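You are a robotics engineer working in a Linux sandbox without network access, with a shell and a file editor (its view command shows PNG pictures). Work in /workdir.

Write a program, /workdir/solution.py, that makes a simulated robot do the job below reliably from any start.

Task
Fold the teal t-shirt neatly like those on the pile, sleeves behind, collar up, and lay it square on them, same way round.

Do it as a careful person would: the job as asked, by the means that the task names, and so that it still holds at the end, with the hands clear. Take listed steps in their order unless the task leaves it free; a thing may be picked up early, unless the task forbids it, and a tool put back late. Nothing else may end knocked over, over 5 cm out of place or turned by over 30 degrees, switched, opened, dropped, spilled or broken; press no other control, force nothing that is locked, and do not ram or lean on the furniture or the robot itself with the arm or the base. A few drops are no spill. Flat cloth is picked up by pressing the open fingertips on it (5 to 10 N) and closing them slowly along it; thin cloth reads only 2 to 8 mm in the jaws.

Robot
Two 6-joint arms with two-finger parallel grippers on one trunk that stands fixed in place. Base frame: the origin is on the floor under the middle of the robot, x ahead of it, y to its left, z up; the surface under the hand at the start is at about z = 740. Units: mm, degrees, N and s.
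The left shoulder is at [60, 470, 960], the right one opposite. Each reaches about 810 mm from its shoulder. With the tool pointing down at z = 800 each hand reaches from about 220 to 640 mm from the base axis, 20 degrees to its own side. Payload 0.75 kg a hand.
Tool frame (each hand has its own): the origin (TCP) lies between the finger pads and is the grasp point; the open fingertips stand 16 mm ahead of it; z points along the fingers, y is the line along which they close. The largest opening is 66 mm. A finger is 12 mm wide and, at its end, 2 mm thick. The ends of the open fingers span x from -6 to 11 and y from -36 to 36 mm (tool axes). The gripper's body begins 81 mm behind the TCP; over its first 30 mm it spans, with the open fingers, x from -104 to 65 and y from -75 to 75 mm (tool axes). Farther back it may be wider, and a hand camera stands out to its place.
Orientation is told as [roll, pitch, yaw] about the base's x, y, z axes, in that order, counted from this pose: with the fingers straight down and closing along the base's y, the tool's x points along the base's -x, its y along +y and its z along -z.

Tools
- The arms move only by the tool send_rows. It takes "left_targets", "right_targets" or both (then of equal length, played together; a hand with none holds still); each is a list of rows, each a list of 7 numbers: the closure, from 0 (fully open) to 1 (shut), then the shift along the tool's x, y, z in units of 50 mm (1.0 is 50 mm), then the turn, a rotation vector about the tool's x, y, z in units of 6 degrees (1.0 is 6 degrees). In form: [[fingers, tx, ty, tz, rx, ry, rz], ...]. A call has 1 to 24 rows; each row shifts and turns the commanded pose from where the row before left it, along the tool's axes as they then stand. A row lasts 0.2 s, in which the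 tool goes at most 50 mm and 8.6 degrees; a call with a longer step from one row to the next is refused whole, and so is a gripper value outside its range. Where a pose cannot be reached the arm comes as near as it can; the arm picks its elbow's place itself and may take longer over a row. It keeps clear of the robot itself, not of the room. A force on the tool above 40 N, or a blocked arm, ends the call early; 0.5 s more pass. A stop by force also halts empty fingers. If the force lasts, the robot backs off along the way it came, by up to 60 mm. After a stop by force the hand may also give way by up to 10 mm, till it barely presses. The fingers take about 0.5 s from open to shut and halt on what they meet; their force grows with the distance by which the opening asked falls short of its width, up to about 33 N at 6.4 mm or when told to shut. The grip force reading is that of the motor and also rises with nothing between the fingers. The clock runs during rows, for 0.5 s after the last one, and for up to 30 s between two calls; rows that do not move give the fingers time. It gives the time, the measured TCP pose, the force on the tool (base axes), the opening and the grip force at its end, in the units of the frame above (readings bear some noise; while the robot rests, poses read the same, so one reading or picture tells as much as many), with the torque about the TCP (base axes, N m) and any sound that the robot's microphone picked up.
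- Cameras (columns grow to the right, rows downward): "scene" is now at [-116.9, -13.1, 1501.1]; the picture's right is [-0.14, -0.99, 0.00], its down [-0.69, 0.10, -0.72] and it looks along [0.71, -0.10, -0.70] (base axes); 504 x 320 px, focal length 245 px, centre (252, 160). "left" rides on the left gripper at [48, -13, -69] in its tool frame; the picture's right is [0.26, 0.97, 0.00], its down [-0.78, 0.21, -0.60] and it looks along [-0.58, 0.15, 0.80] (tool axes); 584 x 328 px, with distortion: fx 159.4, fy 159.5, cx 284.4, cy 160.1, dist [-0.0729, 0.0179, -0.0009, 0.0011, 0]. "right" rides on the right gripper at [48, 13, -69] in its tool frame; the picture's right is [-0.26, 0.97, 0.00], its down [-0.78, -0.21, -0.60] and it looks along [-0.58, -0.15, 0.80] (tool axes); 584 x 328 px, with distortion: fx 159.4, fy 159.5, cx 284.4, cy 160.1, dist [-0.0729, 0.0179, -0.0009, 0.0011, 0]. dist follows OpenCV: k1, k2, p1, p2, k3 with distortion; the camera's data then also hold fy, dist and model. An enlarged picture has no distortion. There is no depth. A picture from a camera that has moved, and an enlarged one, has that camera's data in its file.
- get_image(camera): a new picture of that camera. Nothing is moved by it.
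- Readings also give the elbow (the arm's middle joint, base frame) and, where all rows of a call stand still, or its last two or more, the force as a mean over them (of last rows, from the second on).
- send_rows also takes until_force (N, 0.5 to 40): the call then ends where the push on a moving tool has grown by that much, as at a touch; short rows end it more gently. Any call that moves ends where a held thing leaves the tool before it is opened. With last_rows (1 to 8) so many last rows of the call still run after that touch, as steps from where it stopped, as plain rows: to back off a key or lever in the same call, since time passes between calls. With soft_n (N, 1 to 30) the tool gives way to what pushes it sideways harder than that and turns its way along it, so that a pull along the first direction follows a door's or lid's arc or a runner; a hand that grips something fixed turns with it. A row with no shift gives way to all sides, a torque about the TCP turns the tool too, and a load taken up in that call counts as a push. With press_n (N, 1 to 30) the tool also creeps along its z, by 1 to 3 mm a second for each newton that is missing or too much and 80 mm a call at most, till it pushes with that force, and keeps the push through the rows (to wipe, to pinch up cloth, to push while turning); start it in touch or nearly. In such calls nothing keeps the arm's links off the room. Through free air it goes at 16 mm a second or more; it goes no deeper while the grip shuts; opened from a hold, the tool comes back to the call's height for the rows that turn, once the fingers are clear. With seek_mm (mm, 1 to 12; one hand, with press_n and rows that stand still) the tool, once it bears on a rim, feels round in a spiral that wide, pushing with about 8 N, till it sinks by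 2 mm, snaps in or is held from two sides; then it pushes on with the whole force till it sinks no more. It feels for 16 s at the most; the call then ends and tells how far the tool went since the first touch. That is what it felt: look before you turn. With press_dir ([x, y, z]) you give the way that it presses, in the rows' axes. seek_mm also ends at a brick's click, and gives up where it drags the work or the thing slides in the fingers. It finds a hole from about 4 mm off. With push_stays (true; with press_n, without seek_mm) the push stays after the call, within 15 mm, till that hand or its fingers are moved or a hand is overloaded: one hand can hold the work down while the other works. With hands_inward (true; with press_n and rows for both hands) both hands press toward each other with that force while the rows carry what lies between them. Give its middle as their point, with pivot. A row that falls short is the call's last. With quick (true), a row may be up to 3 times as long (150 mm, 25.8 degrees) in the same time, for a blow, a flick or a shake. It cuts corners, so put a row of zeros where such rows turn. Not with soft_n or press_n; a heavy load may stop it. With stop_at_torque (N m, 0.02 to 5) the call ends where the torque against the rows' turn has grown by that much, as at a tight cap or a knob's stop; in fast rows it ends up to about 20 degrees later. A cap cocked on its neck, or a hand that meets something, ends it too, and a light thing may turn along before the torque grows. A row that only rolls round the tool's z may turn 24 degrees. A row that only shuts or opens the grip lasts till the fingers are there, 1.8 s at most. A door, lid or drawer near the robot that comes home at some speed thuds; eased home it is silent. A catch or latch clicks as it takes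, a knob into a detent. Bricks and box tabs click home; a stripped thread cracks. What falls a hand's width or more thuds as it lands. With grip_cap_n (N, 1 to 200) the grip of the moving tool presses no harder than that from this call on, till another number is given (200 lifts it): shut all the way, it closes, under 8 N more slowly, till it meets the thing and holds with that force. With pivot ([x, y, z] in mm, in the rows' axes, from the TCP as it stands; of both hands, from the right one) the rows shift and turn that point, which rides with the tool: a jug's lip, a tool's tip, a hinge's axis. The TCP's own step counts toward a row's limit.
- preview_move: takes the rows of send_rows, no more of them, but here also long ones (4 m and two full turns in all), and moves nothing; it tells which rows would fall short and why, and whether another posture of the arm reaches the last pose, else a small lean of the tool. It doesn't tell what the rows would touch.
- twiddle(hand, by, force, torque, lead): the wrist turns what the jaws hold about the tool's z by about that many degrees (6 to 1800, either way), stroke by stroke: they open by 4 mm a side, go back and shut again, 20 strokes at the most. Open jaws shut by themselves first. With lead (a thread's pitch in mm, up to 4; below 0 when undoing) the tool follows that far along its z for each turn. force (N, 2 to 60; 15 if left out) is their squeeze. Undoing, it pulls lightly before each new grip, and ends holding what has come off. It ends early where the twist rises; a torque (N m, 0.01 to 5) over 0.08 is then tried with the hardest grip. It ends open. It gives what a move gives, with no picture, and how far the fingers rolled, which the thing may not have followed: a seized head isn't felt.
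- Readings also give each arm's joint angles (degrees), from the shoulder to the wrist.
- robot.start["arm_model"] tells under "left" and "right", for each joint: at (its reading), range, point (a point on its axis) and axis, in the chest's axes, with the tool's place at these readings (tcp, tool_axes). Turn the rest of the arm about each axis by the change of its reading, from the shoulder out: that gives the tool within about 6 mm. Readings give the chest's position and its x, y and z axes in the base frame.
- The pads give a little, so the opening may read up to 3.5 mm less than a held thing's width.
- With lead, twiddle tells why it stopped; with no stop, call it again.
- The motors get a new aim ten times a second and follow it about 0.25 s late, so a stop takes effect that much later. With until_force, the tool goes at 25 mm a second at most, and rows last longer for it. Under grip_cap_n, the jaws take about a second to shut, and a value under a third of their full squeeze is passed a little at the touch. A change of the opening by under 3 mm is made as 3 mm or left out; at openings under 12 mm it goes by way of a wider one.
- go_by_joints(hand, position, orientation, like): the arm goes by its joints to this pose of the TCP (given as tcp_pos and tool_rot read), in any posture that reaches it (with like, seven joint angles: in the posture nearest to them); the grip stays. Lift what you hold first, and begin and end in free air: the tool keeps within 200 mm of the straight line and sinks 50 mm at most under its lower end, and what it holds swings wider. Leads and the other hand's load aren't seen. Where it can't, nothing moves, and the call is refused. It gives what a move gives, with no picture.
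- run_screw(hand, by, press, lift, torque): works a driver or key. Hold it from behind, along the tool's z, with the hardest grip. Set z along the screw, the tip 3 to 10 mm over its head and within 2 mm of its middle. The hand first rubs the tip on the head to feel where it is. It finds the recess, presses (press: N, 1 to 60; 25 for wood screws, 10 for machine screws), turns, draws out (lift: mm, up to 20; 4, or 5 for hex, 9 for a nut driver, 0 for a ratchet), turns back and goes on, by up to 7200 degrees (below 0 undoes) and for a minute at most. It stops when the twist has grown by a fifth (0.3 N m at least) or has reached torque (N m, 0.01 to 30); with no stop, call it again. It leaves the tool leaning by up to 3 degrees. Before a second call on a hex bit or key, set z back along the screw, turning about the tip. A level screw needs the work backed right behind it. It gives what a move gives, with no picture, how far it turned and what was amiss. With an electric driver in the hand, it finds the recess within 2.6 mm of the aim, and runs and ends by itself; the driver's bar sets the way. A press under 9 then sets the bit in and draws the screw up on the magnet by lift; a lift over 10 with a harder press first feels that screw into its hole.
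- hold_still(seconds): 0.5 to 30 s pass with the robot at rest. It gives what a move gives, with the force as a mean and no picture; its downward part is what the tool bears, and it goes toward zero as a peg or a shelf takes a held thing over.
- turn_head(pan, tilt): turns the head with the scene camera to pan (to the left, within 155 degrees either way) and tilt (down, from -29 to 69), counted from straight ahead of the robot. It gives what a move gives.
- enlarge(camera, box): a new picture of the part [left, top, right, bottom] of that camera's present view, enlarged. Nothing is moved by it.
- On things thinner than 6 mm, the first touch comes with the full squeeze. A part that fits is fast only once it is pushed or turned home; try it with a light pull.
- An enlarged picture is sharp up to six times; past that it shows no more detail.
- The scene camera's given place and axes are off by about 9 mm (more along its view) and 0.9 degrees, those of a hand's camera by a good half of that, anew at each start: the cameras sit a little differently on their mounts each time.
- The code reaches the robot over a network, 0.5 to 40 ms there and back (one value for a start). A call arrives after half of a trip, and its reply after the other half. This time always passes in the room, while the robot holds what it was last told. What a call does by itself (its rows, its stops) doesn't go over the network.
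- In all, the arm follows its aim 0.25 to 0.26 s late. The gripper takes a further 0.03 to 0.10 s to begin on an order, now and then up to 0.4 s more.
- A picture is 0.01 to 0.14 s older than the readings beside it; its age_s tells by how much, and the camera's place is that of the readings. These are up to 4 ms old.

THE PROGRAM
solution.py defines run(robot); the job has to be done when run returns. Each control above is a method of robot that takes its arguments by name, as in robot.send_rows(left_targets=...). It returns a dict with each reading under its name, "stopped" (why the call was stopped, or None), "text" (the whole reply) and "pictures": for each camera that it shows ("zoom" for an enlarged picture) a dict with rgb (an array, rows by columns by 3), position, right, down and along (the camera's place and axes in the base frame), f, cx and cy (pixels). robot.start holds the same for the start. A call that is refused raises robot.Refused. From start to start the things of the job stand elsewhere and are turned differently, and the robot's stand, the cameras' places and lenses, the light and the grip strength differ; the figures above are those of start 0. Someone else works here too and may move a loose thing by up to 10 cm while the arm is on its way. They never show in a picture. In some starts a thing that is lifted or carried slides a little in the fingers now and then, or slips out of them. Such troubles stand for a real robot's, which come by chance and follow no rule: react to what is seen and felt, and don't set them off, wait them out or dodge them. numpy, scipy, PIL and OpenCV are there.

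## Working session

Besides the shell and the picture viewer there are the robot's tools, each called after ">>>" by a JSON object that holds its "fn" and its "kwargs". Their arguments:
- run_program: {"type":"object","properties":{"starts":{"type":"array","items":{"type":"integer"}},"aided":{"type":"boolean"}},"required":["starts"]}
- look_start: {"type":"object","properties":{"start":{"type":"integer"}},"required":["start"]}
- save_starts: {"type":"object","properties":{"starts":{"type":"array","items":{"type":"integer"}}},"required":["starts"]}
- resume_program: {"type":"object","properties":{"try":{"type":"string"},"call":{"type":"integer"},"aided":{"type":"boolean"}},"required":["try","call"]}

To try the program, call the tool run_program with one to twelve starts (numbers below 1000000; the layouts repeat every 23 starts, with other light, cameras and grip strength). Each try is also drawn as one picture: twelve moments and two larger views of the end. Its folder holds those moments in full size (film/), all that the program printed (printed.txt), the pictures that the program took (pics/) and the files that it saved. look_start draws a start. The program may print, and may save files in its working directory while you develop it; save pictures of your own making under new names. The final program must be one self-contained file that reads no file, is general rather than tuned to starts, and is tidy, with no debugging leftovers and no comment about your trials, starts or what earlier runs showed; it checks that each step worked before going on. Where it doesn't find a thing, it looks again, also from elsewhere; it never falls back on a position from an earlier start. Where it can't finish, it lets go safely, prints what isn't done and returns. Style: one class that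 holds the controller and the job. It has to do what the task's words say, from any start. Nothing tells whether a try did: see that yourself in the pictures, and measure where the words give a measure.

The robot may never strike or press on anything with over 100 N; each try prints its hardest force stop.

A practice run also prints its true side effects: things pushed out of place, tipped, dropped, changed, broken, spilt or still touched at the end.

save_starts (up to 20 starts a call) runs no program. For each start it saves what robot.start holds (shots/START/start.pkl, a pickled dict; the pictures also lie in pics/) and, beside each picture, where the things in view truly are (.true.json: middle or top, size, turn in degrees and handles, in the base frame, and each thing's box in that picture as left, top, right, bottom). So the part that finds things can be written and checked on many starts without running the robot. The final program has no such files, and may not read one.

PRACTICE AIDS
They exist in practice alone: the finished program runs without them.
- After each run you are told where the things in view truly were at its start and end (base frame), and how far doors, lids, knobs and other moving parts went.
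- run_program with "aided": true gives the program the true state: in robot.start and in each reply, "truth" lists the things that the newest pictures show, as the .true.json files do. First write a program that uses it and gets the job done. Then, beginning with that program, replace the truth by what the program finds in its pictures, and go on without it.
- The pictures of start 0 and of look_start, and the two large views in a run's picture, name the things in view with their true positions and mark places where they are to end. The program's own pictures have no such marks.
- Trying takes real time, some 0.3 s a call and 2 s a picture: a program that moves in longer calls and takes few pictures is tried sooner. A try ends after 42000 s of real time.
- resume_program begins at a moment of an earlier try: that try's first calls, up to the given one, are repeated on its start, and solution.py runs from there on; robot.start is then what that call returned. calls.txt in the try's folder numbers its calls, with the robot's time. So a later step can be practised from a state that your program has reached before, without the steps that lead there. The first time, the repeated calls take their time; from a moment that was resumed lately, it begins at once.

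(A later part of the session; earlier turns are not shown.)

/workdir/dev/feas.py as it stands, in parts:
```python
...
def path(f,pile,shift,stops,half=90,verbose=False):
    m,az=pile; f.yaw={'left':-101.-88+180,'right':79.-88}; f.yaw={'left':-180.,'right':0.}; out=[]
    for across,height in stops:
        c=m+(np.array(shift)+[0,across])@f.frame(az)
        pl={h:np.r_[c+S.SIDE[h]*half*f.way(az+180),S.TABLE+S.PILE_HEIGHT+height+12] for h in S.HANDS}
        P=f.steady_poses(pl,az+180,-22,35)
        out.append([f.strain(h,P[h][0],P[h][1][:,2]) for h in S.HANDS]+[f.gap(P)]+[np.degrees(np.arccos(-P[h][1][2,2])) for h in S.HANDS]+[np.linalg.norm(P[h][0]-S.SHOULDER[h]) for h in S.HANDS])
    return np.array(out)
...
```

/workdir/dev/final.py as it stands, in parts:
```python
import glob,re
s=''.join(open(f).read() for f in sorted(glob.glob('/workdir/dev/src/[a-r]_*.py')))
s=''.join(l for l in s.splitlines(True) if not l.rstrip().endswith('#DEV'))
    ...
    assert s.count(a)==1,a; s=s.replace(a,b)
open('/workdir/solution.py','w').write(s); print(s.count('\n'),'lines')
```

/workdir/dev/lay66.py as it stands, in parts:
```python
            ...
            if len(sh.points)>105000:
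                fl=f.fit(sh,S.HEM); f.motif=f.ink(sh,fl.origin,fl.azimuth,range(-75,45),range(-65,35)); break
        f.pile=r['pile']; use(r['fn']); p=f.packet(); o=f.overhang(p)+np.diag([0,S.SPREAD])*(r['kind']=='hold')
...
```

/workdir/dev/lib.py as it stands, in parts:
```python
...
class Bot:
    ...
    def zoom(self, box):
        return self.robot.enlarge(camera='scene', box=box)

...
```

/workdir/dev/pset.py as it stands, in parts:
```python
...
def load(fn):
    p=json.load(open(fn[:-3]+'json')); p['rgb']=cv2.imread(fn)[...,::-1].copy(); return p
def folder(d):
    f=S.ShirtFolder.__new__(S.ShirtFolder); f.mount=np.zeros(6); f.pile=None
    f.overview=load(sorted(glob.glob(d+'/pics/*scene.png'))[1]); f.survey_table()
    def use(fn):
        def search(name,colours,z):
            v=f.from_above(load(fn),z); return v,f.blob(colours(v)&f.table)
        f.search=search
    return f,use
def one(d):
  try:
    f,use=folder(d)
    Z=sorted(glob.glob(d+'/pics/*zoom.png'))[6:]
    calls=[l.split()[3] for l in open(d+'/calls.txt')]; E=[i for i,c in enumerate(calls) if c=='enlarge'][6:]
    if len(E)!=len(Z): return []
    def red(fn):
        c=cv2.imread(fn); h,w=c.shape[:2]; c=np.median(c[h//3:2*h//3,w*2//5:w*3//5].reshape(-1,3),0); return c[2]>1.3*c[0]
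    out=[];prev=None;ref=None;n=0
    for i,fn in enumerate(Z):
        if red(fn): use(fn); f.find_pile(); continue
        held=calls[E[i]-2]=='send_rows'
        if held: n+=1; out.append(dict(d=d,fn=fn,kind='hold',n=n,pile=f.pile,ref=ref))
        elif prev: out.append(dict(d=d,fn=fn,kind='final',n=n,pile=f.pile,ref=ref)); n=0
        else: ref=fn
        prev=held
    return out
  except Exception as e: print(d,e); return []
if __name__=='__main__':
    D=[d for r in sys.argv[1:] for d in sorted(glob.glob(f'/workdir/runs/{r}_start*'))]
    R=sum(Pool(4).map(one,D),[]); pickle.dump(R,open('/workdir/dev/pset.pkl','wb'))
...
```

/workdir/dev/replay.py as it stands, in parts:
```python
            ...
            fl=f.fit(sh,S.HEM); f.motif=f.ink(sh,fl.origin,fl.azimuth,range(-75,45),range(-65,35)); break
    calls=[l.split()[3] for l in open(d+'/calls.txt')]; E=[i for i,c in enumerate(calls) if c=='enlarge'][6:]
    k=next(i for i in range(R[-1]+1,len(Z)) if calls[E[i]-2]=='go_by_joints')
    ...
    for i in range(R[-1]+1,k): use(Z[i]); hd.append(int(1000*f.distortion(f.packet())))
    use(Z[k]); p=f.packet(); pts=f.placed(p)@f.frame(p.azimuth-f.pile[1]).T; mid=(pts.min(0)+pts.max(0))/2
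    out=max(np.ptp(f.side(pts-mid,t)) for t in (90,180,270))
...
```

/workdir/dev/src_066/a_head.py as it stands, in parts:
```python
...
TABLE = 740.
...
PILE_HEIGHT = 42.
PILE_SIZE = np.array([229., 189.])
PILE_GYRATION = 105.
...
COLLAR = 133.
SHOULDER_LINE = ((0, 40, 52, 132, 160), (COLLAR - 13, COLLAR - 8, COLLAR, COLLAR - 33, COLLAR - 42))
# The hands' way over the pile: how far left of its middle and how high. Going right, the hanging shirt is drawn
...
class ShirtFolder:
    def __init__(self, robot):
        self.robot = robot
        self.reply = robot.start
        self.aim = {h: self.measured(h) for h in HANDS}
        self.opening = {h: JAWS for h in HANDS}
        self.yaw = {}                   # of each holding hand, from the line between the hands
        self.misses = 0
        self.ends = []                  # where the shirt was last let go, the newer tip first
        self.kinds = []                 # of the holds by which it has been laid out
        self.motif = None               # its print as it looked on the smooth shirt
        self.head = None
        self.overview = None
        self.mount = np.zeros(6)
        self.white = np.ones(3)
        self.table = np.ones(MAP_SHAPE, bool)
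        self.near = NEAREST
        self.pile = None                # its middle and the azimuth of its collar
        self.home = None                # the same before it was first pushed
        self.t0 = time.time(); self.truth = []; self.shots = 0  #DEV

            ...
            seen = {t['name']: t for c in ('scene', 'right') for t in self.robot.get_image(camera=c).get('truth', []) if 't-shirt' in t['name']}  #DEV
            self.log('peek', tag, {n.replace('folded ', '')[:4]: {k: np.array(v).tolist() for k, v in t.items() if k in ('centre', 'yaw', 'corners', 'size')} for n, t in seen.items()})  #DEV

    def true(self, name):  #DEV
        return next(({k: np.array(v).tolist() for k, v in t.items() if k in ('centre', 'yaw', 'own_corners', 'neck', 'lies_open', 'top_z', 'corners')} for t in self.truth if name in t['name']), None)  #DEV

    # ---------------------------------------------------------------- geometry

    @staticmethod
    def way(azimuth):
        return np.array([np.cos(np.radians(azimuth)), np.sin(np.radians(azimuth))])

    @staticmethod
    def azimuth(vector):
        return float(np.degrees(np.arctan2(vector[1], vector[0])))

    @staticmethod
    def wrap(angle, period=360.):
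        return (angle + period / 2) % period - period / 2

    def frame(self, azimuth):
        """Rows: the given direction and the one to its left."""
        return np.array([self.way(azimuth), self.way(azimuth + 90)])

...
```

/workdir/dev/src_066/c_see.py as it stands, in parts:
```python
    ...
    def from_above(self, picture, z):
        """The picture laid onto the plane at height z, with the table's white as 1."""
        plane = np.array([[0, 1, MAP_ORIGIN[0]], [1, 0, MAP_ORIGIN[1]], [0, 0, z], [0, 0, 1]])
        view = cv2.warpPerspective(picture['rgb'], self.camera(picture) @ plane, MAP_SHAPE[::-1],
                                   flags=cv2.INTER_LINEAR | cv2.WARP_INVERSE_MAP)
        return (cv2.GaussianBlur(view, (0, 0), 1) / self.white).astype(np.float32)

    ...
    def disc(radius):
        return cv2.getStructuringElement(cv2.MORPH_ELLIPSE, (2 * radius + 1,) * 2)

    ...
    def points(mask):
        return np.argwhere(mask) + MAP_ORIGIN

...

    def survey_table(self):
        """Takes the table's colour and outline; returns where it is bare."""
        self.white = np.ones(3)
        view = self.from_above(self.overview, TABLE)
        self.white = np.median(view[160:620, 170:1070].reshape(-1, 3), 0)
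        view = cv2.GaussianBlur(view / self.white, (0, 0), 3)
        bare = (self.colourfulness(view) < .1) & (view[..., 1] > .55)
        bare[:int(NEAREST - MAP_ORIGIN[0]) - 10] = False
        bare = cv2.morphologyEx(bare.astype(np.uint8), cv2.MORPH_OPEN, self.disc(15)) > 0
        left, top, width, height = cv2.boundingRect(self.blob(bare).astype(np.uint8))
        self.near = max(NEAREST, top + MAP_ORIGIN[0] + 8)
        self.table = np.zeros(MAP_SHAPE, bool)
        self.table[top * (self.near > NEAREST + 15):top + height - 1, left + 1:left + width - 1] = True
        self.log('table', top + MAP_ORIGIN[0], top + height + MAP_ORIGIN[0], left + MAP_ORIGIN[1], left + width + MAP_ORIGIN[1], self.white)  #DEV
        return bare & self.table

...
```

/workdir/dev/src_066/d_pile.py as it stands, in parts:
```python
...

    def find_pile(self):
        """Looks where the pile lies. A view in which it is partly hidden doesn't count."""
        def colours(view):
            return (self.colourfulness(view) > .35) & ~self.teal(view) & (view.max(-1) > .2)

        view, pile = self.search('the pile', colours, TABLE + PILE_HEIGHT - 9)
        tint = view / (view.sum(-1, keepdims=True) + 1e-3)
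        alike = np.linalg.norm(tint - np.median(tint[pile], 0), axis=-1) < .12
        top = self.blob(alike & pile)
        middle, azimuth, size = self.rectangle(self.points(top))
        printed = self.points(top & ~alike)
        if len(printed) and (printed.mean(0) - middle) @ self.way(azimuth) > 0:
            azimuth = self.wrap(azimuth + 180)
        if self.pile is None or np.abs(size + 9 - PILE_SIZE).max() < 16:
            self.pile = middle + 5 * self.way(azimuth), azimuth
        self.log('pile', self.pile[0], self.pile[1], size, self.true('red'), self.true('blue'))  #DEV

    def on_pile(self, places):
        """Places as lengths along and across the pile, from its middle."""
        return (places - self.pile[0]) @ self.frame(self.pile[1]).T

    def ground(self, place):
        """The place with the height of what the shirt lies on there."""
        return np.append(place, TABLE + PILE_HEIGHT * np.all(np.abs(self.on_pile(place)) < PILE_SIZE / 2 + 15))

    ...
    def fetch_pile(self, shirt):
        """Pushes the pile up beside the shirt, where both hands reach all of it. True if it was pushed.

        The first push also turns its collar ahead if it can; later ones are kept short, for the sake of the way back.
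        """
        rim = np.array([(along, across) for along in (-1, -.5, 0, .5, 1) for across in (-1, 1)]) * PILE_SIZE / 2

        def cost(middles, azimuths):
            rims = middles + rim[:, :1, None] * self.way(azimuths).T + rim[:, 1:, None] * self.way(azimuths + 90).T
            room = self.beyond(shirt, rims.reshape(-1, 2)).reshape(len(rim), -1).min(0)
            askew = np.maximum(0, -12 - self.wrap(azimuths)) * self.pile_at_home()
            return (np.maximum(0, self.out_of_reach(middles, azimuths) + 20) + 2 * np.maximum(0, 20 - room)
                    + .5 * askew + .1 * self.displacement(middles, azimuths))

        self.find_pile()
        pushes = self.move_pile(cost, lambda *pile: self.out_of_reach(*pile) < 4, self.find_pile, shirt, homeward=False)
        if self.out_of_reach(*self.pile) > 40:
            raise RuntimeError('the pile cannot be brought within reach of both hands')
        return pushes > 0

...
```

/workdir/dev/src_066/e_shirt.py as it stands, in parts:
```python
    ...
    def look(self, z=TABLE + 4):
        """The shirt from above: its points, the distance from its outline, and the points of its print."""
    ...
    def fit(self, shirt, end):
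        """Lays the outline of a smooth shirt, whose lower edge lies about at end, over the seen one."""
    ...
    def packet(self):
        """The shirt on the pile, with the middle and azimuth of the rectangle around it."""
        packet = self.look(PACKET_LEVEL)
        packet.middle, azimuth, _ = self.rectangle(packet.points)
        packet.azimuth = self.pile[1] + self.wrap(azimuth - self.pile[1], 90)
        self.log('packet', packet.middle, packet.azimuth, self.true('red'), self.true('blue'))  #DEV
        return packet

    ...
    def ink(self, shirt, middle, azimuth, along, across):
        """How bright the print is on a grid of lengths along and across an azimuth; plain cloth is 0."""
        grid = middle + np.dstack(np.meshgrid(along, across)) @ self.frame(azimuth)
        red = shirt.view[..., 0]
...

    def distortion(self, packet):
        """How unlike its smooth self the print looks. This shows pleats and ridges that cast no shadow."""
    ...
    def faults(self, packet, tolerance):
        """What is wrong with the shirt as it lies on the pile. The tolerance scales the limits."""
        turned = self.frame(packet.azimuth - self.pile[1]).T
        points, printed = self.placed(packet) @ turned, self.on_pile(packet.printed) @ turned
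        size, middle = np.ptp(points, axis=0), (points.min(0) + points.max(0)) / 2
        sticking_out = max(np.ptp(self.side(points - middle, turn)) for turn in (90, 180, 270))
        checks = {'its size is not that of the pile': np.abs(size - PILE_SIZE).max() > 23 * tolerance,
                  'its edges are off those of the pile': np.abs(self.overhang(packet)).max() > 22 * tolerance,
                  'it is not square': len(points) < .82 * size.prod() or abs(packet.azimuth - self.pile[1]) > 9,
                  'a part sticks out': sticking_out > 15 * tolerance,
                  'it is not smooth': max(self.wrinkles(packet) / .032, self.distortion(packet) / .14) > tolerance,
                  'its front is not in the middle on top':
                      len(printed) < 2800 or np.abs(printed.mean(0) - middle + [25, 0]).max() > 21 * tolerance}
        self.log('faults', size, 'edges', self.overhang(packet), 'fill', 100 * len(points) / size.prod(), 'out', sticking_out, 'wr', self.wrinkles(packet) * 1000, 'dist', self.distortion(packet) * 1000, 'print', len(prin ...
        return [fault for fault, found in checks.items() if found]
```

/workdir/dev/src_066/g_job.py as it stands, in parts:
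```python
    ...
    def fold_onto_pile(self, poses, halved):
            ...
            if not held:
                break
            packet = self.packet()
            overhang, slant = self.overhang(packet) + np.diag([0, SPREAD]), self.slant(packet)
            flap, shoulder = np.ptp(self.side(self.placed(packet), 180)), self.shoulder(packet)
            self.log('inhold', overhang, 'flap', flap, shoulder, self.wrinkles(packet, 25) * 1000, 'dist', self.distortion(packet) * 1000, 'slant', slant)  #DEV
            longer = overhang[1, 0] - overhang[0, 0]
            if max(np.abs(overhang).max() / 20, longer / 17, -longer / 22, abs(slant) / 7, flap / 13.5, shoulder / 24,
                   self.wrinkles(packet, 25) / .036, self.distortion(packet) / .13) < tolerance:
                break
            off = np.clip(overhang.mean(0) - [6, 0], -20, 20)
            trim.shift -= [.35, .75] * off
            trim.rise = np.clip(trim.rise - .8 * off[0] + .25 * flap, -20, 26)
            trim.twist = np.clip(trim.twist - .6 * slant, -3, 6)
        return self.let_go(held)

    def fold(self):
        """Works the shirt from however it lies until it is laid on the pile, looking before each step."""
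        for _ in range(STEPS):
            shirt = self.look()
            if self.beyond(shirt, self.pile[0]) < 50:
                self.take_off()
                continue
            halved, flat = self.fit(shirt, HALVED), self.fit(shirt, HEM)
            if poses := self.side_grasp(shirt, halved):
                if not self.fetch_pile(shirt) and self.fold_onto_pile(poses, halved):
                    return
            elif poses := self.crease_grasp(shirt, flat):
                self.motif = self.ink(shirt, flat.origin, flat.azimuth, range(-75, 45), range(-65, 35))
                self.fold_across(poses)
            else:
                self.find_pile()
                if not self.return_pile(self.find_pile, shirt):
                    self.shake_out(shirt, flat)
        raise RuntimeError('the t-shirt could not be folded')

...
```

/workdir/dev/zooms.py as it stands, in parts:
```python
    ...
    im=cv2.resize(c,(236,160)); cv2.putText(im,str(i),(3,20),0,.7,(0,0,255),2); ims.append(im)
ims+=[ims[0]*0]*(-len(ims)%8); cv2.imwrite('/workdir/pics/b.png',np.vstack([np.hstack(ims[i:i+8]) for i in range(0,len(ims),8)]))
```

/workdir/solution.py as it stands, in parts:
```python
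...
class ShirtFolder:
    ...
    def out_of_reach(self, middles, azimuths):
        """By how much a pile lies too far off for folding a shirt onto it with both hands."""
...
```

View /workdir/pics/a.png

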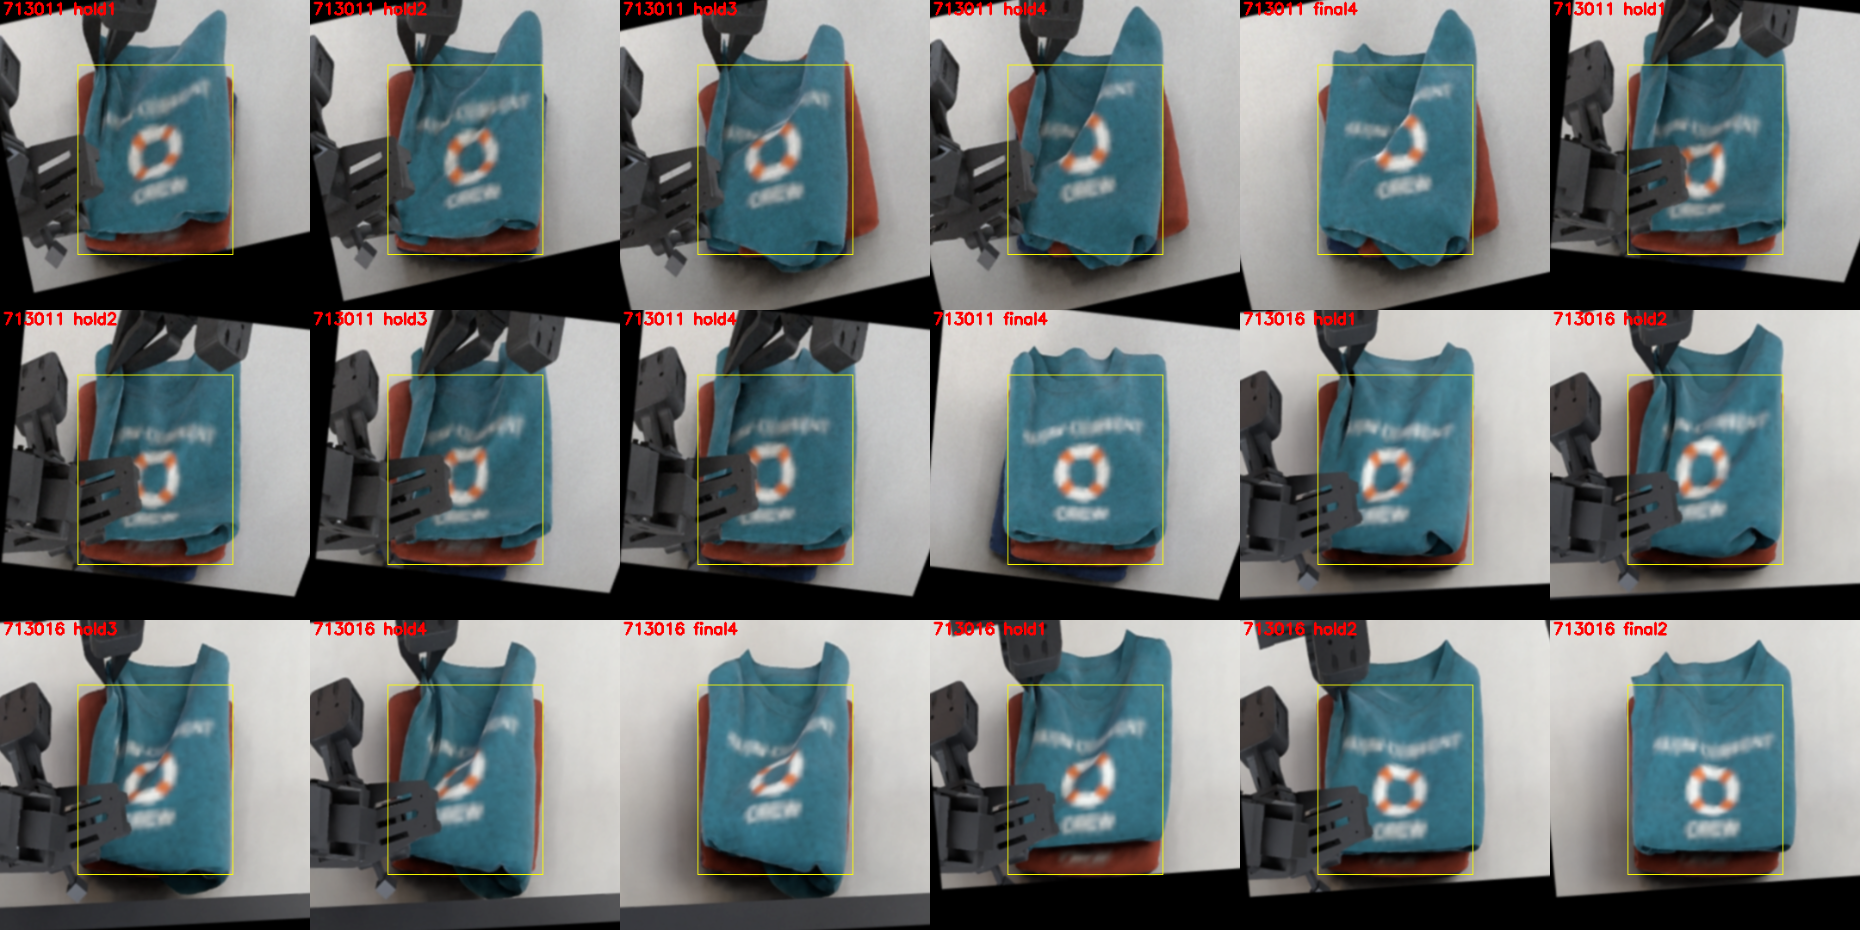

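```bash
cd /workdir && grep -n "def find_pile" -A 22 dev/src/d_pile.py && python3 - <<'E'
def sub(fn,a,b):
    fn='/workdir/dev/src/'+fn; s=open(fn).read(); assert s.count(a)==1,(fn,a); open(fn,'w').write(s.replace(a,b))
sub('a_head.py',"PILE_SIZE = ","PILE_LEVEL = TABLE + PILE_HEIGHT - 9        # where the pile's top shirt is widest\nPILE_SIZE = ")
sub('a_head.py',"SHOULDER_LINE = ","MOTIF = range(-75, 45), range(-65, 8)       # along and across: the part of the print that no holding hand hides\nSHOULDER_LINE = ")
sub('a_head.py',"        self.home = None                # the same before it was first pushed\n","        self.home = None                # the same before it was first touched\n        self.pile_tint = None           # of its top shirt\n")
sub('c_see.py',"    def survey_table(self):\n","    @staticmethod\n    def tint(view):\n        return view / (view.sum(-1, keepdims=True) + 1e-3)\n\n    def survey_table(self):\n")
sub('d_pile.py',"    def find_pile(self):\n","    def pile_top(self, view):\n        return np.linalg.norm(self.tint(view) - self.pile_tint, axis=-1) < .12\n\n    def find_pile(self):\n")
sub('d_pile.py',"""colours, TABLE + PILE_HEIGHT - 9)
        tint = view / (view.sum(-1, keepdims=True) + 1e-3)
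        alike = np.linalg.norm(tint - np.median(tint[pile], 0), axis=-1) < .12
""","""colours, PILE_LEVEL)
        self.pile_tint = np.median(self.tint(view[pile]), 0)
        alike = self.pile_top(view)
""")
sub('d_pile.py',"    def ground(self, place):\n",'''    def pile_astray(self):
        """How far the latest picture shows the pile's top shirt beyond where it was last found."""
        top = self.pile_top(self.from_above(self.overview, PILE_LEVEL)) & self.table
        showing = self.points(cv2.morphologyEx(top.astype(np.uint8), cv2.MORPH_OPEN, self.disc(4)))
        beyond = (np.abs(self.on_pile(showing)) - PILE_SIZE / 2).max(1)
        return beyond[beyond < 50].max(initial=0)

    def ground(self, place):
''')
sub('g_job.py',"range(-75, 45), range(-65, 35))","*MOTIF)")
sub('g_job.py',"""        self.find_pile()
        for approach""","""        self.find_pile()
        self.home = self.home or self.pile
        for approach""")
sub('e_shirt.py',"""                  'it is not square':""","""                  'the pile has shifted under it': self.pile_astray() > 18 * tolerance,
                  'it is not square':""")
E
mkdir -p /tmp/new && sed "s#/workdir/solution.py#/tmp/new/solution.py#" dev/final.py > /tmp/final_new.py && python3 /tmp/final_new.py && awk 'length>120' /tmp/new/solution.py
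cat > dev/pnew.py <<'E'
import sys;sys.path.insert(0,'/tmp/new')
import solution as S
sys.path.insert(0,'/workdir/dev')
from pset import *
def run(d):
    f,use=folder(d); Z=sorted(glob.glob(d+'/pics/*zoom.png'))[6:]; SC=sorted(glob.glob(d+'/pics/*scene.png')); out=[]
    use(Z[0]); f.find_pile(); ref=None
    rs=one(d)
    for r in rs:
        if r['ref']!=ref:
          ref=r['ref']
          for fn in Z[:Z.index(ref)][::-1]:
            use(fn)
            try: sh=f.look()
            except Exception: continue
            if len(sh.points)>105000:
                fl=f.fit(sh,S.HEM); f.motif=f.ink(sh,fl.origin,fl.azimuth,*S.MOTIF); break
        f.pile=r['pile']; use(r['fn']); p=f.packet(); f.overview=load([s for s in SC if s<r['fn']][-1])
        nm=d.split('/')[-1].replace('_start',':')
        out.append((nm,r['kind'],r['n'],round(1000*f.distortion(p)),round(f.pile_astray())))
    if rs and rs[-1]['kind']=='final':
        off,turn=f.frame(p.azimuth)@(f.pile[0]-p.middle),f.pile[1]-p.azimuth
        use(Z[0]); f.pile=None; f.find_pile()
        use(Z[-1]); e=f.packet(); f.pile=e.middle+off@f.frame(e.azimuth),e.azimuth+turn; f.overview=load([s for s in SC if s<Z[-1]][-1])
        out.append((nm,'end',0,round(1000*f.distortion(e)),round(f.pile_astray())))
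    return out
if __name__=='__main__':
    print(S.__file__)
    D=[d for r in sys.argv[1:] for d in sorted(glob.glob(f'/workdir/runs/{r}_start*'))]
    R=sum(Pool(2).map(run,D),[]); pickle.dump(R,open('/tmp/pnew.pkl','wb'))
    for k in ('hold','final','end'):
        X=[r for r in R if r[1]==k]
        print(k,len(X),'dist',np.percentile([r[3] for r in X],[50,75,90,95]),[(r[0],r[2],r[3]) for r in sorted(X,key=lambda r:-r[3])[:26 if k=='hold' else 12]])
        print(k,'astray',np.percentile([r[4] for r in X],[50,75,90,95]),[(r[0],r[2],r[4]) for r in sorted(X,key=lambda r:-r[4])[:8]])
    print([r for r in R if '713011' in r[0]])
E
time python3 dev/pnew.py 047 048 062 063 064 065 066 2>/dev/null; python3 -c "
from scipy.spatial import KDTree; import numpy as np
print(KDTree(np.zeros((0,3))).query(np.ones((2,3)),distance_upper_bound=30))"; md5sum solution.py
```

```text
3:    def find_pile(self):
4-        """Looks where the pile lies. A view in which it is partly hidden doesn't count."""
5-        def colours(view):
6-            return (self.colourfulness(view) > .35) & ~self.teal(view) & (view.max(-1) > .2)
7-
8-        view, pile = self.search('the pile', colours, TABLE + PILE_HEIGHT - 9)
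9-        tint = view / (view.sum(-1, keepdims=True) + 1e-3)
10-        alike = np.linalg.norm(tint - np.median(tint[pile], 0), axis=-1) < .12
11-        top = self.blob(alike & pile)
12-        middle, azimuth, size = self.rectangle(self.points(top))
13-        printed = self.points(top & ~alike)
14-        if len(printed) and (printed.mean(0) - middle) @ self.way(azimuth) > 0:
15-            azimuth = self.wrap(azimuth + 180)
16-        if self.pile is None or np.abs(size + 9 - PILE_SIZE).max() < 16:
17-            self.pile = middle + 5 * self.way(azimuth), azimuth
18-        self.log('pile', self.pile[0], self.pile[1], size, self.true('red'), self.true('blue'))  #DEV
19-
20-    def on_pile(self, places):
21-        """Places as lengths along and across the pile, from its middle."""
22-        return (places - self.pile[0]) @ self.frame(self.pile[1]).T
23-
24-    def ground(self, place):
25-        """The place with the height of what the shirt lies on there."""
1102 lines
/tmp/new/solution.py
hold 135 dist [ 48.   71.5 121.8 172.8] [('066:713016', 4, 300), ('065:690022', 1, 273), ('064:690019', 2, 261), ('066:713016', 3, 242), ('065:690022', 2, 200), ('066:713011', 4, 183), ('064:690017', 3, 177), ('066:713011', 3, 171), ('062:50011', 1, 164), ('066:713016', 1, 164), ('064:690017', 1, 159), ('064:690017', 2, 155), ('064:690019', 3, 155), ('064:690009', 1, 125), ('047:227', 1, 117), ('066:713022', 1, 117), ('064:690005', 1, 111), ('063:50016', 1, 107), ('066:713011', 3, 106), ('065:690016', 1, 103), ('063:50020', 2, 102), ('065:690020', 1, 101), ('064:690019', 1, 97), ('062:50013', 1, 95), ('066:713011', 1, 94), ('062:50009', 1, 93)]
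hold astray [6.  7.  9.  9.3] [('066:713011', 3, 24), ('066:713011', 4, 24), ('064:690005', 1, 12), ('064:690013', 2, 11), ('063:50020', 3, 10), ('064:690005', 2, 10), ('064:690013', 1, 10), ('047:214', 1, 9)]
final 88 dist [ 42.    56.25  76.   108.35] [('066:713016', 4, 293), ('065:690022', 2, 202), ('066:713011', 4, 157), ('064:690019', 3, 142), ('064:690017', 3, 115), ('064:690009', 1, 96), ('063:50002', 1, 87), ('065:690016', 1, 79), ('064:690001', 2, 76), ('066:713010', 1, 76), ('065:690014', 1, 72), ('063:50016', 1, 70)]
final astray [5.   7.   9.   9.65] [('066:713011', 4, 24), ('064:690001', 2, 12), ('064:690005', 2, 11), ('064:690013', 2, 11), ('063:50020', 3, 10), ('047:214', 1, 9), ('062:50007', 2, 9), ('063:50008', 1, 9)]
end 83 dist [40.  56.  78.6 91. ] [('065:690022', 0, 221), ('064:690019', 0, 123), ('047:220', 0, 105), ('065:690020', 0, 99), ('064:690017', 0, 91), ('066:713010', 0, 91), ('064:690009', 0, 85), ('063:50002', 0, 83), ('064:690001', 0, 80), ('048:2303', 0, 73), ('065:690014', 0, 72), ('063:50016', 0, 70)]
end astray [3.  5.  6.8 7. ] [('047:212', 0, 9), ('047:214', 0, 9), ('066:713008', 0, 8), ('047:225', 0, 7), ('048:2319', 0, 7), ('062:50009', 0, 7), ('064:690005', 0, 7), ('065:690002', 0, 7)]
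[('066:713011', 'hold', 1, 69, 7), ('066:713011', 'hold', 2, 44, 7), ('066:713011', 'hold', 3, 171, 24), ('066:713011', 'hold', 4, 183, 24), ('066:713011', 'final', 4, 157, 24), ('066:713011', 'hold', 1, 94, 7), ('066:713011', 'hold', 2, 66, 7), ('066:713011', 'hold', 3, 106, 6), ('066:713011', 'hold', 4, 28, 7), ('066:713011', 'final', 4, 20, 7), ('066:713011', 'end', 0, 20, 6)]
(array([inf, inf]), array([0, 0]))
b3ad513d410509c46b85a5ca0125cf75  solution.py
real	3m23.468s
user	6m34.036s
sys	0m4.153s
```

```bash
cd /workdir && sed -i 's#self.distortion(packet) / .14) > tolerance#self.distortion(packet) / .13) > tolerance#' dev/src/e_shirt.py && sed -i 's#self.distortion(packet) / .13) < tolerance#self.distortion(packet) / .14) < tolerance#' dev/src/g_job.py && python3 dev/final.py && python3 -m py_compile solution.py && awk 'length>120' solution.py; diff dev/final_066.py solution.py; cp solution.py dev/final_067.py; cp -r dev/src dev/src_067; md5sum solution.py
python3 - <<'E'
s=open('/workdir/dev/replay.py').read()
s=s.replace("range(-75,45),range(-65,35)","*S.MOTIF")
s=s.replace("    use(Z[k]); p=f.packet();","    ov=lambda fn:load([s for s in sorted(glob.glob(d+'/pics/*scene.png')) if s<fn][-1]); f.overview=ov(Z[k])\n    use(Z[k]); p=f.packet();")
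s=s.replace("    use(Z[-1]); e=f.packet();","    f.overview=ov(Z[-1]); use(Z[-1]); e=f.packet();")
open('/workdir/dev/replay.py','w').write(s)
s=open('/workdir/dev/lay66.py').read().replace("range(-75,45),range(-65,35)","*S.MOTIF"); open('/workdir/dev/lay66.py','w').write(s)
E
```

```text
1102 lines
33a34
> PILE_LEVEL = TABLE + PILE_HEIGHT - 9        # where the pile's top shirt is widest
46a48
> MOTIF = range(-75, 45), range(-65, 8)       # along and across: the part of the print that no holding hand hides
78c80,81
<         self.home = None                # the same before it was first pushed
---
>         self.home = None                # the same before it was first touched
>         self.pile_tint = None           # of its top shirt
264a268,271
>     @staticmethod
>     def tint(view):
>         return view / (view.sum(-1, keepdims=True) + 1e-3)
> 
346a354,356
>     def pile_top(self, view):
>         return np.linalg.norm(self.tint(view) - self.pile_tint, axis=-1) < .12
> 
352,354c362,364
<         view, pile = self.search('the pile', colours, TABLE + PILE_HEIGHT - 9)
<         tint = view / (view.sum(-1, keepdims=True) + 1e-3)
<         alike = np.linalg.norm(tint - np.median(tint[pile], 0), axis=-1) < .12
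---
>         view, pile = self.search('the pile', colours, PILE_LEVEL)
>         self.pile_tint = np.median(self.tint(view[pile]), 0)
>         alike = self.pile_top(view)
366a377,383
>     def pile_astray(self):
>         """How far the latest picture shows the pile's top shirt beyond where it was last found."""
>         top = self.pile_top(self.from_above(self.overview, PILE_LEVEL)) & self.table
>         showing = self.points(cv2.morphologyEx(top.astype(np.uint8), cv2.MORPH_OPEN, self.disc(4)))
>         beyond = (np.abs(self.on_pile(showing)) - PILE_SIZE / 2).max(1)
>         return beyond[beyond < 50].max(initial=0)
> 
650a668
>                   'the pile has shifted under it': self.pile_astray() > 18 * tolerance,
653c671
<                   'it is not smooth': max(self.wrinkles(packet) / .032, self.distortion(packet) / .14) > tolerance,
---
>                   'it is not smooth': max(self.wrinkles(packet) / .032, self.distortion(packet) / .13) > tolerance,
1001a1020
>         self.home = self.home or self.pile
1012c1031
<                    self.wrinkles(packet, 25) / .036, self.distortion(packet) / .13) < tolerance:
---
>                    self.wrinkles(packet, 25) / .036, self.distortion(packet) / .14) < tolerance:
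1032c1051
<                 self.motif = self.ink(shirt, flat.origin, flat.azimuth, range(-75, 45), range(-65, 35))
---
>                 self.motif = self.ink(shirt, flat.origin, flat.azimuth, *MOTIF)
10cddde500fca388c13306619b59f872  solution.py
```

>>> {"fn": "run_program", "kwargs": {"starts": [736000,736002,736003,736004,736006,736007,736011,736012,736014,736018,736020,736021]}}

```text
start 736000: the program ran to its end; ended at 197 s after 135 calls; force stops 0; side effects: none; picture: runs/067_start736000/film.png
truly, at the start (base frame, mm): teal crew t-shirt middle [446.0, 159.0, 768.0], its own corners (two of the hem, then the upper outer ends) [[381.0, 168.0, 742.0], [421.0, 85.0, 742.0], [455.0, 63.0, 741.0], [391.0, 234.0, 741.0]], the middle of its top edge [547.0, 152.0, 742.0], 21% lying open; folded red crew t-shirt middle [342.0, -359.0, 771.0], turned -90.0 degrees; folded blue crew t-shirt middle [353.0, -367.0, 750.0], turned -92.0 degrees
truly, at the end (base frame, mm): teal crew t-shirt middle [356.0, -352.0, 793.0], its own corners (two of the hem, then the upper outer ends) [[467.0, -298.0, 783.0], [436.0, -348.0, 783.0], [364.0, -288.0, 783.0], [397.0, -386.0, 790.0]], the middle of its top edge [467.0, -359.0, 785.0], 27% lying open; folded red crew t-shirt middle [362.0, -356.0, 771.0], turned -89.0 degrees; folded blue crew t-shirt middle [374.0, -361.0, 750.0], turned -91.0 degrees

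start 736002: the program ran to its end; ended at 177 s after 108 calls; force stops 0; side effects: none; picture: runs/067_start736002/film.png
truly, at the start (base frame, mm): teal crew t-shirt middle [351.0, 133.0, 768.0], its own corners (two of the hem, then the upper outer ends) [[290.0, 159.0, 742.0], [308.0, 68.0, 742.0], [335.0, 38.0, 741.0], [317.0, 220.0, 741.0]], the middle of its top edge [447.0, 101.0, 742.0], 20% lying open; folded red crew t-shirt middle [332.0, -241.0, 771.0], turned -121.0 degrees; folded blue crew t-shirt middle [335.0, -249.0, 750.0], turned -124.0 degrees
truly, at the end (base frame, mm): teal crew t-shirt middle [329.0, -247.0, 792.0], its own corners (two of the hem, then the upper outer ends) [[423.0, -287.0, 785.0], [386.0, -314.0, 783.0], [379.0, -231.0, 783.0], [330.0, -307.0, 792.0]], the middle of its top edge [433.0, -298.0, 782.0], 29% lying open

start 736003: the program ran to its end; ended at 195 s after 132 calls; force stops 0; side effects: none; picture: runs/067_start736003/film.png
truly, at the start (base frame, mm): teal crew t-shirt middle [345.0, 20.0, 768.0], its own corners (two of the hem, then the upper outer ends) [[280.0, 32.0, 742.0], [317.0, -52.0, 742.0], [350.0, -76.0, 741.0], [293.0, 98.0, 741.0]], the middle of its top edge [446.0, 10.0, 742.0], 21% lying open; folded red crew t-shirt middle [407.0, -271.0, 771.0], turned -69.0 degrees; folded blue crew t-shirt middle [420.0, -273.0, 750.0], turned -72.0 degrees
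truly, at the end (base frame, mm): teal crew t-shirt middle [405.0, -268.0, 794.0], its own corners (two of the hem, then the upper outer ends) [[478.0, -173.0, 783.0], [508.0, -249.0, 783.0], [403.0, -223.0, 783.0], [459.0, -281.0, 791.0]], the middle of its top edge [502.0, -217.0, 788.0], 28% lying open

start 736004: the program ran to its end; ended at 191 s after 133 calls; force stops 0; side effects: none; picture: runs/067_start736004/film.png
truly, at the start (base frame, mm): teal crew t-shirt middle [335.0, 49.0, 768.0], its own corners (two of the hem, then the upper outer ends) [[272.0, 66.0, 742.0], [301.0, -21.0, 742.0], [332.0, -48.0, 741.0], [290.0, 131.0, 741.0]], the middle of its top edge [435.0, 30.0, 742.0], 21% lying open; folded red crew t-shirt middle [453.0, -315.0, 771.0], turned -110.0 degrees; folded blue crew t-shirt middle [458.0, -323.0, 750.0], turned -113.0 degrees
truly, at the end (base frame, mm): teal crew t-shirt middle [436.0, -327.0, 793.0], its own corners (two of the hem, then the upper outer ends) [[544.0, -324.0, 783.0], [509.0, -364.0, 785.0], [485.0, -289.0, 783.0], [456.0, -373.0, 797.0]], the middle of its top edge [546.0, -357.0, 783.0], 28% lying open; folded red crew t-shirt middle [441.0, -330.0, 771.0], turned -111.0 degrees

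start 736006: the program ran to its end; ended at 204 s after 138 calls; force stops 0; side effects: none; picture: runs/067_start736006/film.png
truly, at the start (base frame, mm): teal crew t-shirt middle [325.0, 105.0, 768.0], its own corners (two of the hem, then the upper outer ends) [[267.0, 136.0, 742.0], [277.0, 45.0, 742.0], [301.0, 11.0, 741.0], [299.0, 195.0, 741.0]], the middle of its top edge [419.0, 64.0, 742.0], 20% lying open; folded red crew t-shirt middle [446.0, -388.0, 771.0], turned -72.0 degrees; folded blue crew t-shirt middle [459.0, -388.0, 750.0], turned -74.0 degrees
truly, at the end (base frame, mm): teal crew t-shirt middle [442.0, -381.0, 793.0], its own corners (two of the hem, then the upper outer ends) [[534.0, -323.0, 783.0], [543.0, -377.0, 783.0], [440.0, -339.0, 783.0], [487.0, -406.0, 791.0]], the middle of its top edge [547.0, -342.0, 787.0], 28% lying open; folded red crew t-shirt middle [447.0, -384.0, 771.0], turned -71.0 degrees; folded blue crew t-shirt middle [458.0, -381.0, 750.0], turned -73.0 degrees

start 736007: the program ran to its end; ended at 156 s after 101 calls; force stops 0; side effects: none; picture: runs/067_start736007/film.png
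truly, at the start (base frame, mm): teal crew t-shirt middle [454.0, 164.0, 768.0], its own corners (two of the hem, then the upper outer ends) [[394.0, 190.0, 742.0], [410.0, 100.0, 742.0], [436.0, 69.0, 741.0], [422.0, 251.0, 741.0]], the middle of its top edge [550.0, 129.0, 742.0], 21% lying open; folded red crew t-shirt middle [369.0, -194.0, 771.0], turned -104.0 degrees; folded blue crew t-shirt middle [377.0, -206.0, 750.0], turned -106.0 degrees
truly, at the end (base frame, mm): teal crew t-shirt middle [363.0, -189.0, 794.0], its own corners (two of the hem, then the upper outer ends) [[477.0, -181.0, 783.0], [451.0, -227.0, 783.0], [387.0, -145.0, 782.0], [380.0, -238.0, 792.0]], the middle of its top edge [471.0, -221.0, 788.0], 27% lying open

start 736011: the program ran to its end; ended at 155 s after 101 calls; force stops 0; side effects: none; picture: runs/067_start736011/film.png
truly, at the start (base frame, mm): teal crew t-shirt middle [396.0, 158.0, 768.0], its own corners (two of the hem, then the upper outer ends) [[336.0, 185.0, 742.0], [351.0, 95.0, 742.0], [377.0, 63.0, 741.0], [365.0, 246.0, 741.0]], the middle of its top edge [491.0, 122.0, 742.0], 20% lying open; folded red crew t-shirt middle [431.0, -178.0, 771.0], turned -102.0 degrees; folded blue crew t-shirt middle [439.0, -191.0, 750.0], turned -104.0 degrees
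truly, at the end (base frame, mm): teal crew t-shirt middle [433.0, -177.0, 792.0], its own corners (two of the hem, then the upper outer ends) [[551.0, -162.0, 783.0], [531.0, -219.0, 783.0], [480.0, -142.0, 783.0], [440.0, -226.0, 791.0]], the middle of its top edge [541.0, -188.0, 787.0], 27% lying open

start 736012: the program ran to its end; ended at 199 s after 137 calls; force stops 0; side effects: none; picture: runs/067_start736012/film.png
truly, at the start (base frame, mm): teal crew t-shirt middle [439.0, 64.0, 768.0], its own corners (two of the hem, then the upper outer ends) [[374.0, 65.0, 742.0], [424.0, -11.0, 742.0], [461.0, -30.0, 741.0], [375.0, 132.0, 741.0]], the middle of its top edge [541.0, 71.0, 742.0], 20% lying open; folded red crew t-shirt middle [327.0, -251.0, 771.0], turned -80.0 degrees; folded blue crew t-shirt middle [341.0, -251.0, 750.0], turned -83.0 degrees
truly, at the end (base frame, mm): teal crew t-shirt middle [317.0, -264.0, 794.0], its own corners (two of the hem, then the upper outer ends) [[413.0, -217.0, 783.0], [421.0, -260.0, 783.0], [358.0, -202.0, 783.0], [333.0, -317.0, 796.0]], the middle of its top edge [422.0, -240.0, 789.0], 25% lying open

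start 736014: the program ran to its end; ended at 150 s after 101 calls; force stops 0; side effects: none; picture: runs/067_start736014/film.png
truly, at the start (base frame, mm): teal crew t-shirt middle [368.0, 125.0, 768.0], its own corners (two of the hem, then the upper outer ends) [[313.0, 161.0, 742.0], [314.0, 70.0, 742.0], [335.0, 34.0, 741.0], [351.0, 217.0, 741.0]], the middle of its top edge [457.0, 75.0, 742.0], 20% lying open; folded red crew t-shirt middle [355.0, -246.0, 771.0], turned -119.0 degrees; folded blue crew t-shirt middle [359.0, -253.0, 750.0], turned -121.0 degrees
truly, at the end (base frame, mm): teal crew t-shirt middle [346.0, -244.0, 793.0], its own corners (two of the hem, then the upper outer ends) [[433.0, -286.0, 783.0], [400.0, -324.0, 783.0], [353.0, -222.0, 782.0], [360.0, -295.0, 789.0]], the middle of its top edge [446.0, -306.0, 783.0], 30% lying open

start 736018: the program ran to its end; ended at 202 s after 138 calls; force stops 0; side effects: none; picture: runs/067_start736018/film.png
truly, at the start (base frame, mm): teal crew t-shirt middle [461.0, 157.0, 768.0], its own corners (two of the hem, then the upper outer ends) [[396.0, 159.0, 742.0], [445.0, 81.0, 742.0], [481.0, 62.0, 741.0], [399.0, 226.0, 741.0]], the middle of its top edge [563.0, 161.0, 742.0], 21% lying open; folded red crew t-shirt middle [426.0, -256.0, 771.0], turned -82.0 degrees; folded blue crew t-shirt middle [440.0, -258.0, 750.0], turned -85.0 degrees
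truly, at the end (base frame, mm): teal crew t-shirt middle [440.0, -257.0, 794.0], its own corners (two of the hem, then the upper outer ends) [[526.0, -223.0, 783.0], [530.0, -263.0, 783.0], [466.0, -206.0, 783.0], [492.0, -287.0, 792.0]], the middle of its top edge [549.0, -231.0, 779.0], 28% lying open

start 736020: the program ran to its end; ended at 502 s after 341 calls; force stops 0; side effects: crew pile was pushed out of place; picture: runs/067_start736020/film.png
truly, at the start (base frame, mm): teal crew t-shirt middle [550.0, 114.0, 768.0], its own corners (two of the hem, then the upper outer ends) [[491.0, 141.0, 742.0], [505.0, 51.0, 742.0], [530.0, 19.0, 741.0], [520.0, 202.0, 741.0]], the middle of its top edge [645.0, 77.0, 742.0], 21% lying open
truly, at the end (base frame, mm): teal crew t-shirt middle [396.0, 107.0, 745.0], its own corners (two of the hem, then the upper outer ends) [[535.0, -30.0, 742.0], [227.0, 30.0, 745.0], [209.0, 131.0, 680.0], [555.0, 43.0, 743.0]], the middle of its top edge [377.0, -4.0, 748.0], 51% lying open
Not done: the pile cannot be brought within reach of both hands
Not done: the pile is not back in its place

start 736021: the program ran to its end; ended at 207 s after 140 calls; force stops 0; side effects: none; picture: runs/067_start736021/film.png
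truly, at the start (base frame, mm): teal crew t-shirt middle [365.0, 136.0, 768.0], its own corners (two of the hem, then the upper outer ends) [[300.0, 142.0, 742.0], [345.0, 61.0, 742.0], [380.0, 41.0, 741.0], [306.0, 209.0, 741.0]], the middle of its top edge [467.0, 135.0, 742.0], 21% lying open; folded red crew t-shirt middle [351.0, -275.0, 771.0], turned -73.0 degrees; folded blue crew t-shirt middle [364.0, -274.0, 750.0], turned -76.0 degrees
truly, at the end (base frame, mm): teal crew t-shirt middle [344.0, -280.0, 793.0], its own corners (two of the hem, then the upper outer ends) [[422.0, -258.0, 783.0], [442.0, -268.0, 783.0], [366.0, -217.0, 783.0], [372.0, -318.0, 793.0]], the middle of its top edge [455.0, -247.0, 784.0], 28% lying open
```

```bash
cd /workdir && md5sum solution.py dev/final_067.py && python3 dev/replay.py 067; python3 - <<'E'
import sys;sys.path.insert(0,'/workdir/dev')
from pset import *
d='/workdir/runs/067_start736020'; f,use=folder(d); Z=sorted(glob.glob(d+'/pics/*zoom.png'))[6:]
L=[l.split() for l in open(d+'/calls.txt')]; E=[l for l in L if l[3]=='enlarge'][6:]
ims=[]
def red(fn):
    c=cv2.imread(fn); h,w=c.shape[:2]; c=np.median(c[h//3:2*h//3,w*2//5:w*3//5].reshape(-1,3),0); return c[2]>1.3*c[0]
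print('near',f.near)
for i,fn in enumerate(Z):
    if red(fn): use(fn); f.find_pile(); print(i,'call',E[i][0],E[i][1],'s',f.pile[0].round(),round(f.pile[1]),'out',round(float(f.out_of_reach(*f.pile))))
    im=cv2.resize(cv2.imread(fn),(236,160)); cv2.putText(im,f'{i} c{E[i][0]}',(3,20),0,.6,(0,0,255),2); ims.append(im)
ims+=[ims[0]*0]*(-len(ims)%8); cv2.imwrite('/workdir/pics/b.png',np.vstack([np.hstack(ims[i:i+8]) for i in range(0,len(ims),8)]))
E
```

```text
10cddde500fca388c13306619b59f872  solution.py
10cddde500fca388c13306619b59f872  dev/final_067.py
736000 looks 15 lays [29] size [-9 -9] edges [ 5  8 -4  1] turn 1 out 1 dist 34 wr 23 [] | end [-10   0] out 6 dist 32 [] pile 20 mm -2 deg
736002 looks 12 lays [34, 32] size [-7  1] edges [ 7 -7  0 -6] turn 0 out 4 dist 20 wr 16 [] | end [-7  1] out 4 dist 20 [] pile 0 mm 0 deg
736003 looks 15 lays [22] size [-1 -5] edges [8 2 5 0] turn 2 out 3 dist 29 wr 17 [] | end [-4  4] out 5 dist 27 [] pile 8 mm 4 deg
736004 looks 15 lays [77] size [-1 -3] edges [ 5  1 -7  6] turn 6 out 9 dist 63 wr 16 [] | end [-11   0] out 8 dist 77 [] pile 17 mm -3 deg
736006 looks 15 lays [41] size [-19  -2] edges [13  9 -6  7] turn -1 out 1 dist 60 wr 17 [] | end [-15   9] out 2 dist 93 [] pile 9 mm 1 deg
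736007 looks 11 lays [16] size [  2 -10] edges [ 4  8 -1  4] turn -3 out 4 dist 16 wr 17 [] | end [  2 -10] out 4 dist 16 [] pile 0 mm 0 deg
736011 looks 11 lays [22] size [ 0 -2] edges [9 0 7 0] turn -1 out 1 dist 18 wr 16 [] | end [ 0 -2] out 1 dist 18 [] pile 0 mm -0 deg
736012 looks 16 lays [145, 120] size [-10  -7] edges [15 -3  4 -9] turn -1 out 9 dist 76 wr 23 [] | end [-11  -8] out 6 dist 58 [] pile 14 mm -2 deg
736014 looks 11 lays [38] size [-6 15] edges [ -5 -10  -5   6] turn -3 out 3 dist 44 wr 21 [] | end [-6 15] out 3 dist 44 [] pile 0 mm 0 deg
736018 looks 16 lays [36, 38] size [-10   2] edges [12  1  3  2] turn 1 out 4 dist 32 wr 17 [] | end [-12  10] out 5 dist 34 [] pile 11 mm 3 deg
/workdir/runs/067_start736020 Not done: the pile cannot be brought within reach of both hands
Not done: the pile is not back in its place

736021 looks 16 lays [51, 35] size [-16  -8] edges [11  2 -4 -8] turn 2 out 6 dist 28 wr 14 [] | end [-16 -10] out 3 dist 30 [] pile 6 mm -2 deg
near 232.0
0 call 19 17.7 s [ 541. -362.] -20 out 186
2 call 23 18.7 s [ 541. -361.] -20 out 184
4 call 41 51.0 s [ 541. -361.] -20 out 184
7 call 75 109.4 s [ 541. -362.] -20 out 186
8 call 88 126.9 s [ 401. -270.] -28 out 34
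9 call 100 141.7 s [ 427. -225.] -22 out 13
11 call 104 143.1 s [ 427. -225.] -22 out 13
12 call 114 160.1 s [ 427. -224.] -22 out 12
20 call 178 252.5 s [ 545. -380.] -10 out 227
22 call 199 285.9 s [ 545. -380.] -10 out 227
24 call 219 317.9 s [ 545. -380.] -10 out 227
26 call 237 345.7 s [ 545. -380.] -10 out 227
28 call 255 375.0 s [ 545. -380.] -10 out 227
30 call 273 401.6 s [ 545. -380.] -10 out 227
33 call 307 459.2 s [ 545. -380.] -10 out 227
34 call 323 481.3 s [ 547. -162.] 13 out 83
35 call 334 496.7 s [ 545. -153.] 16 out 81
```

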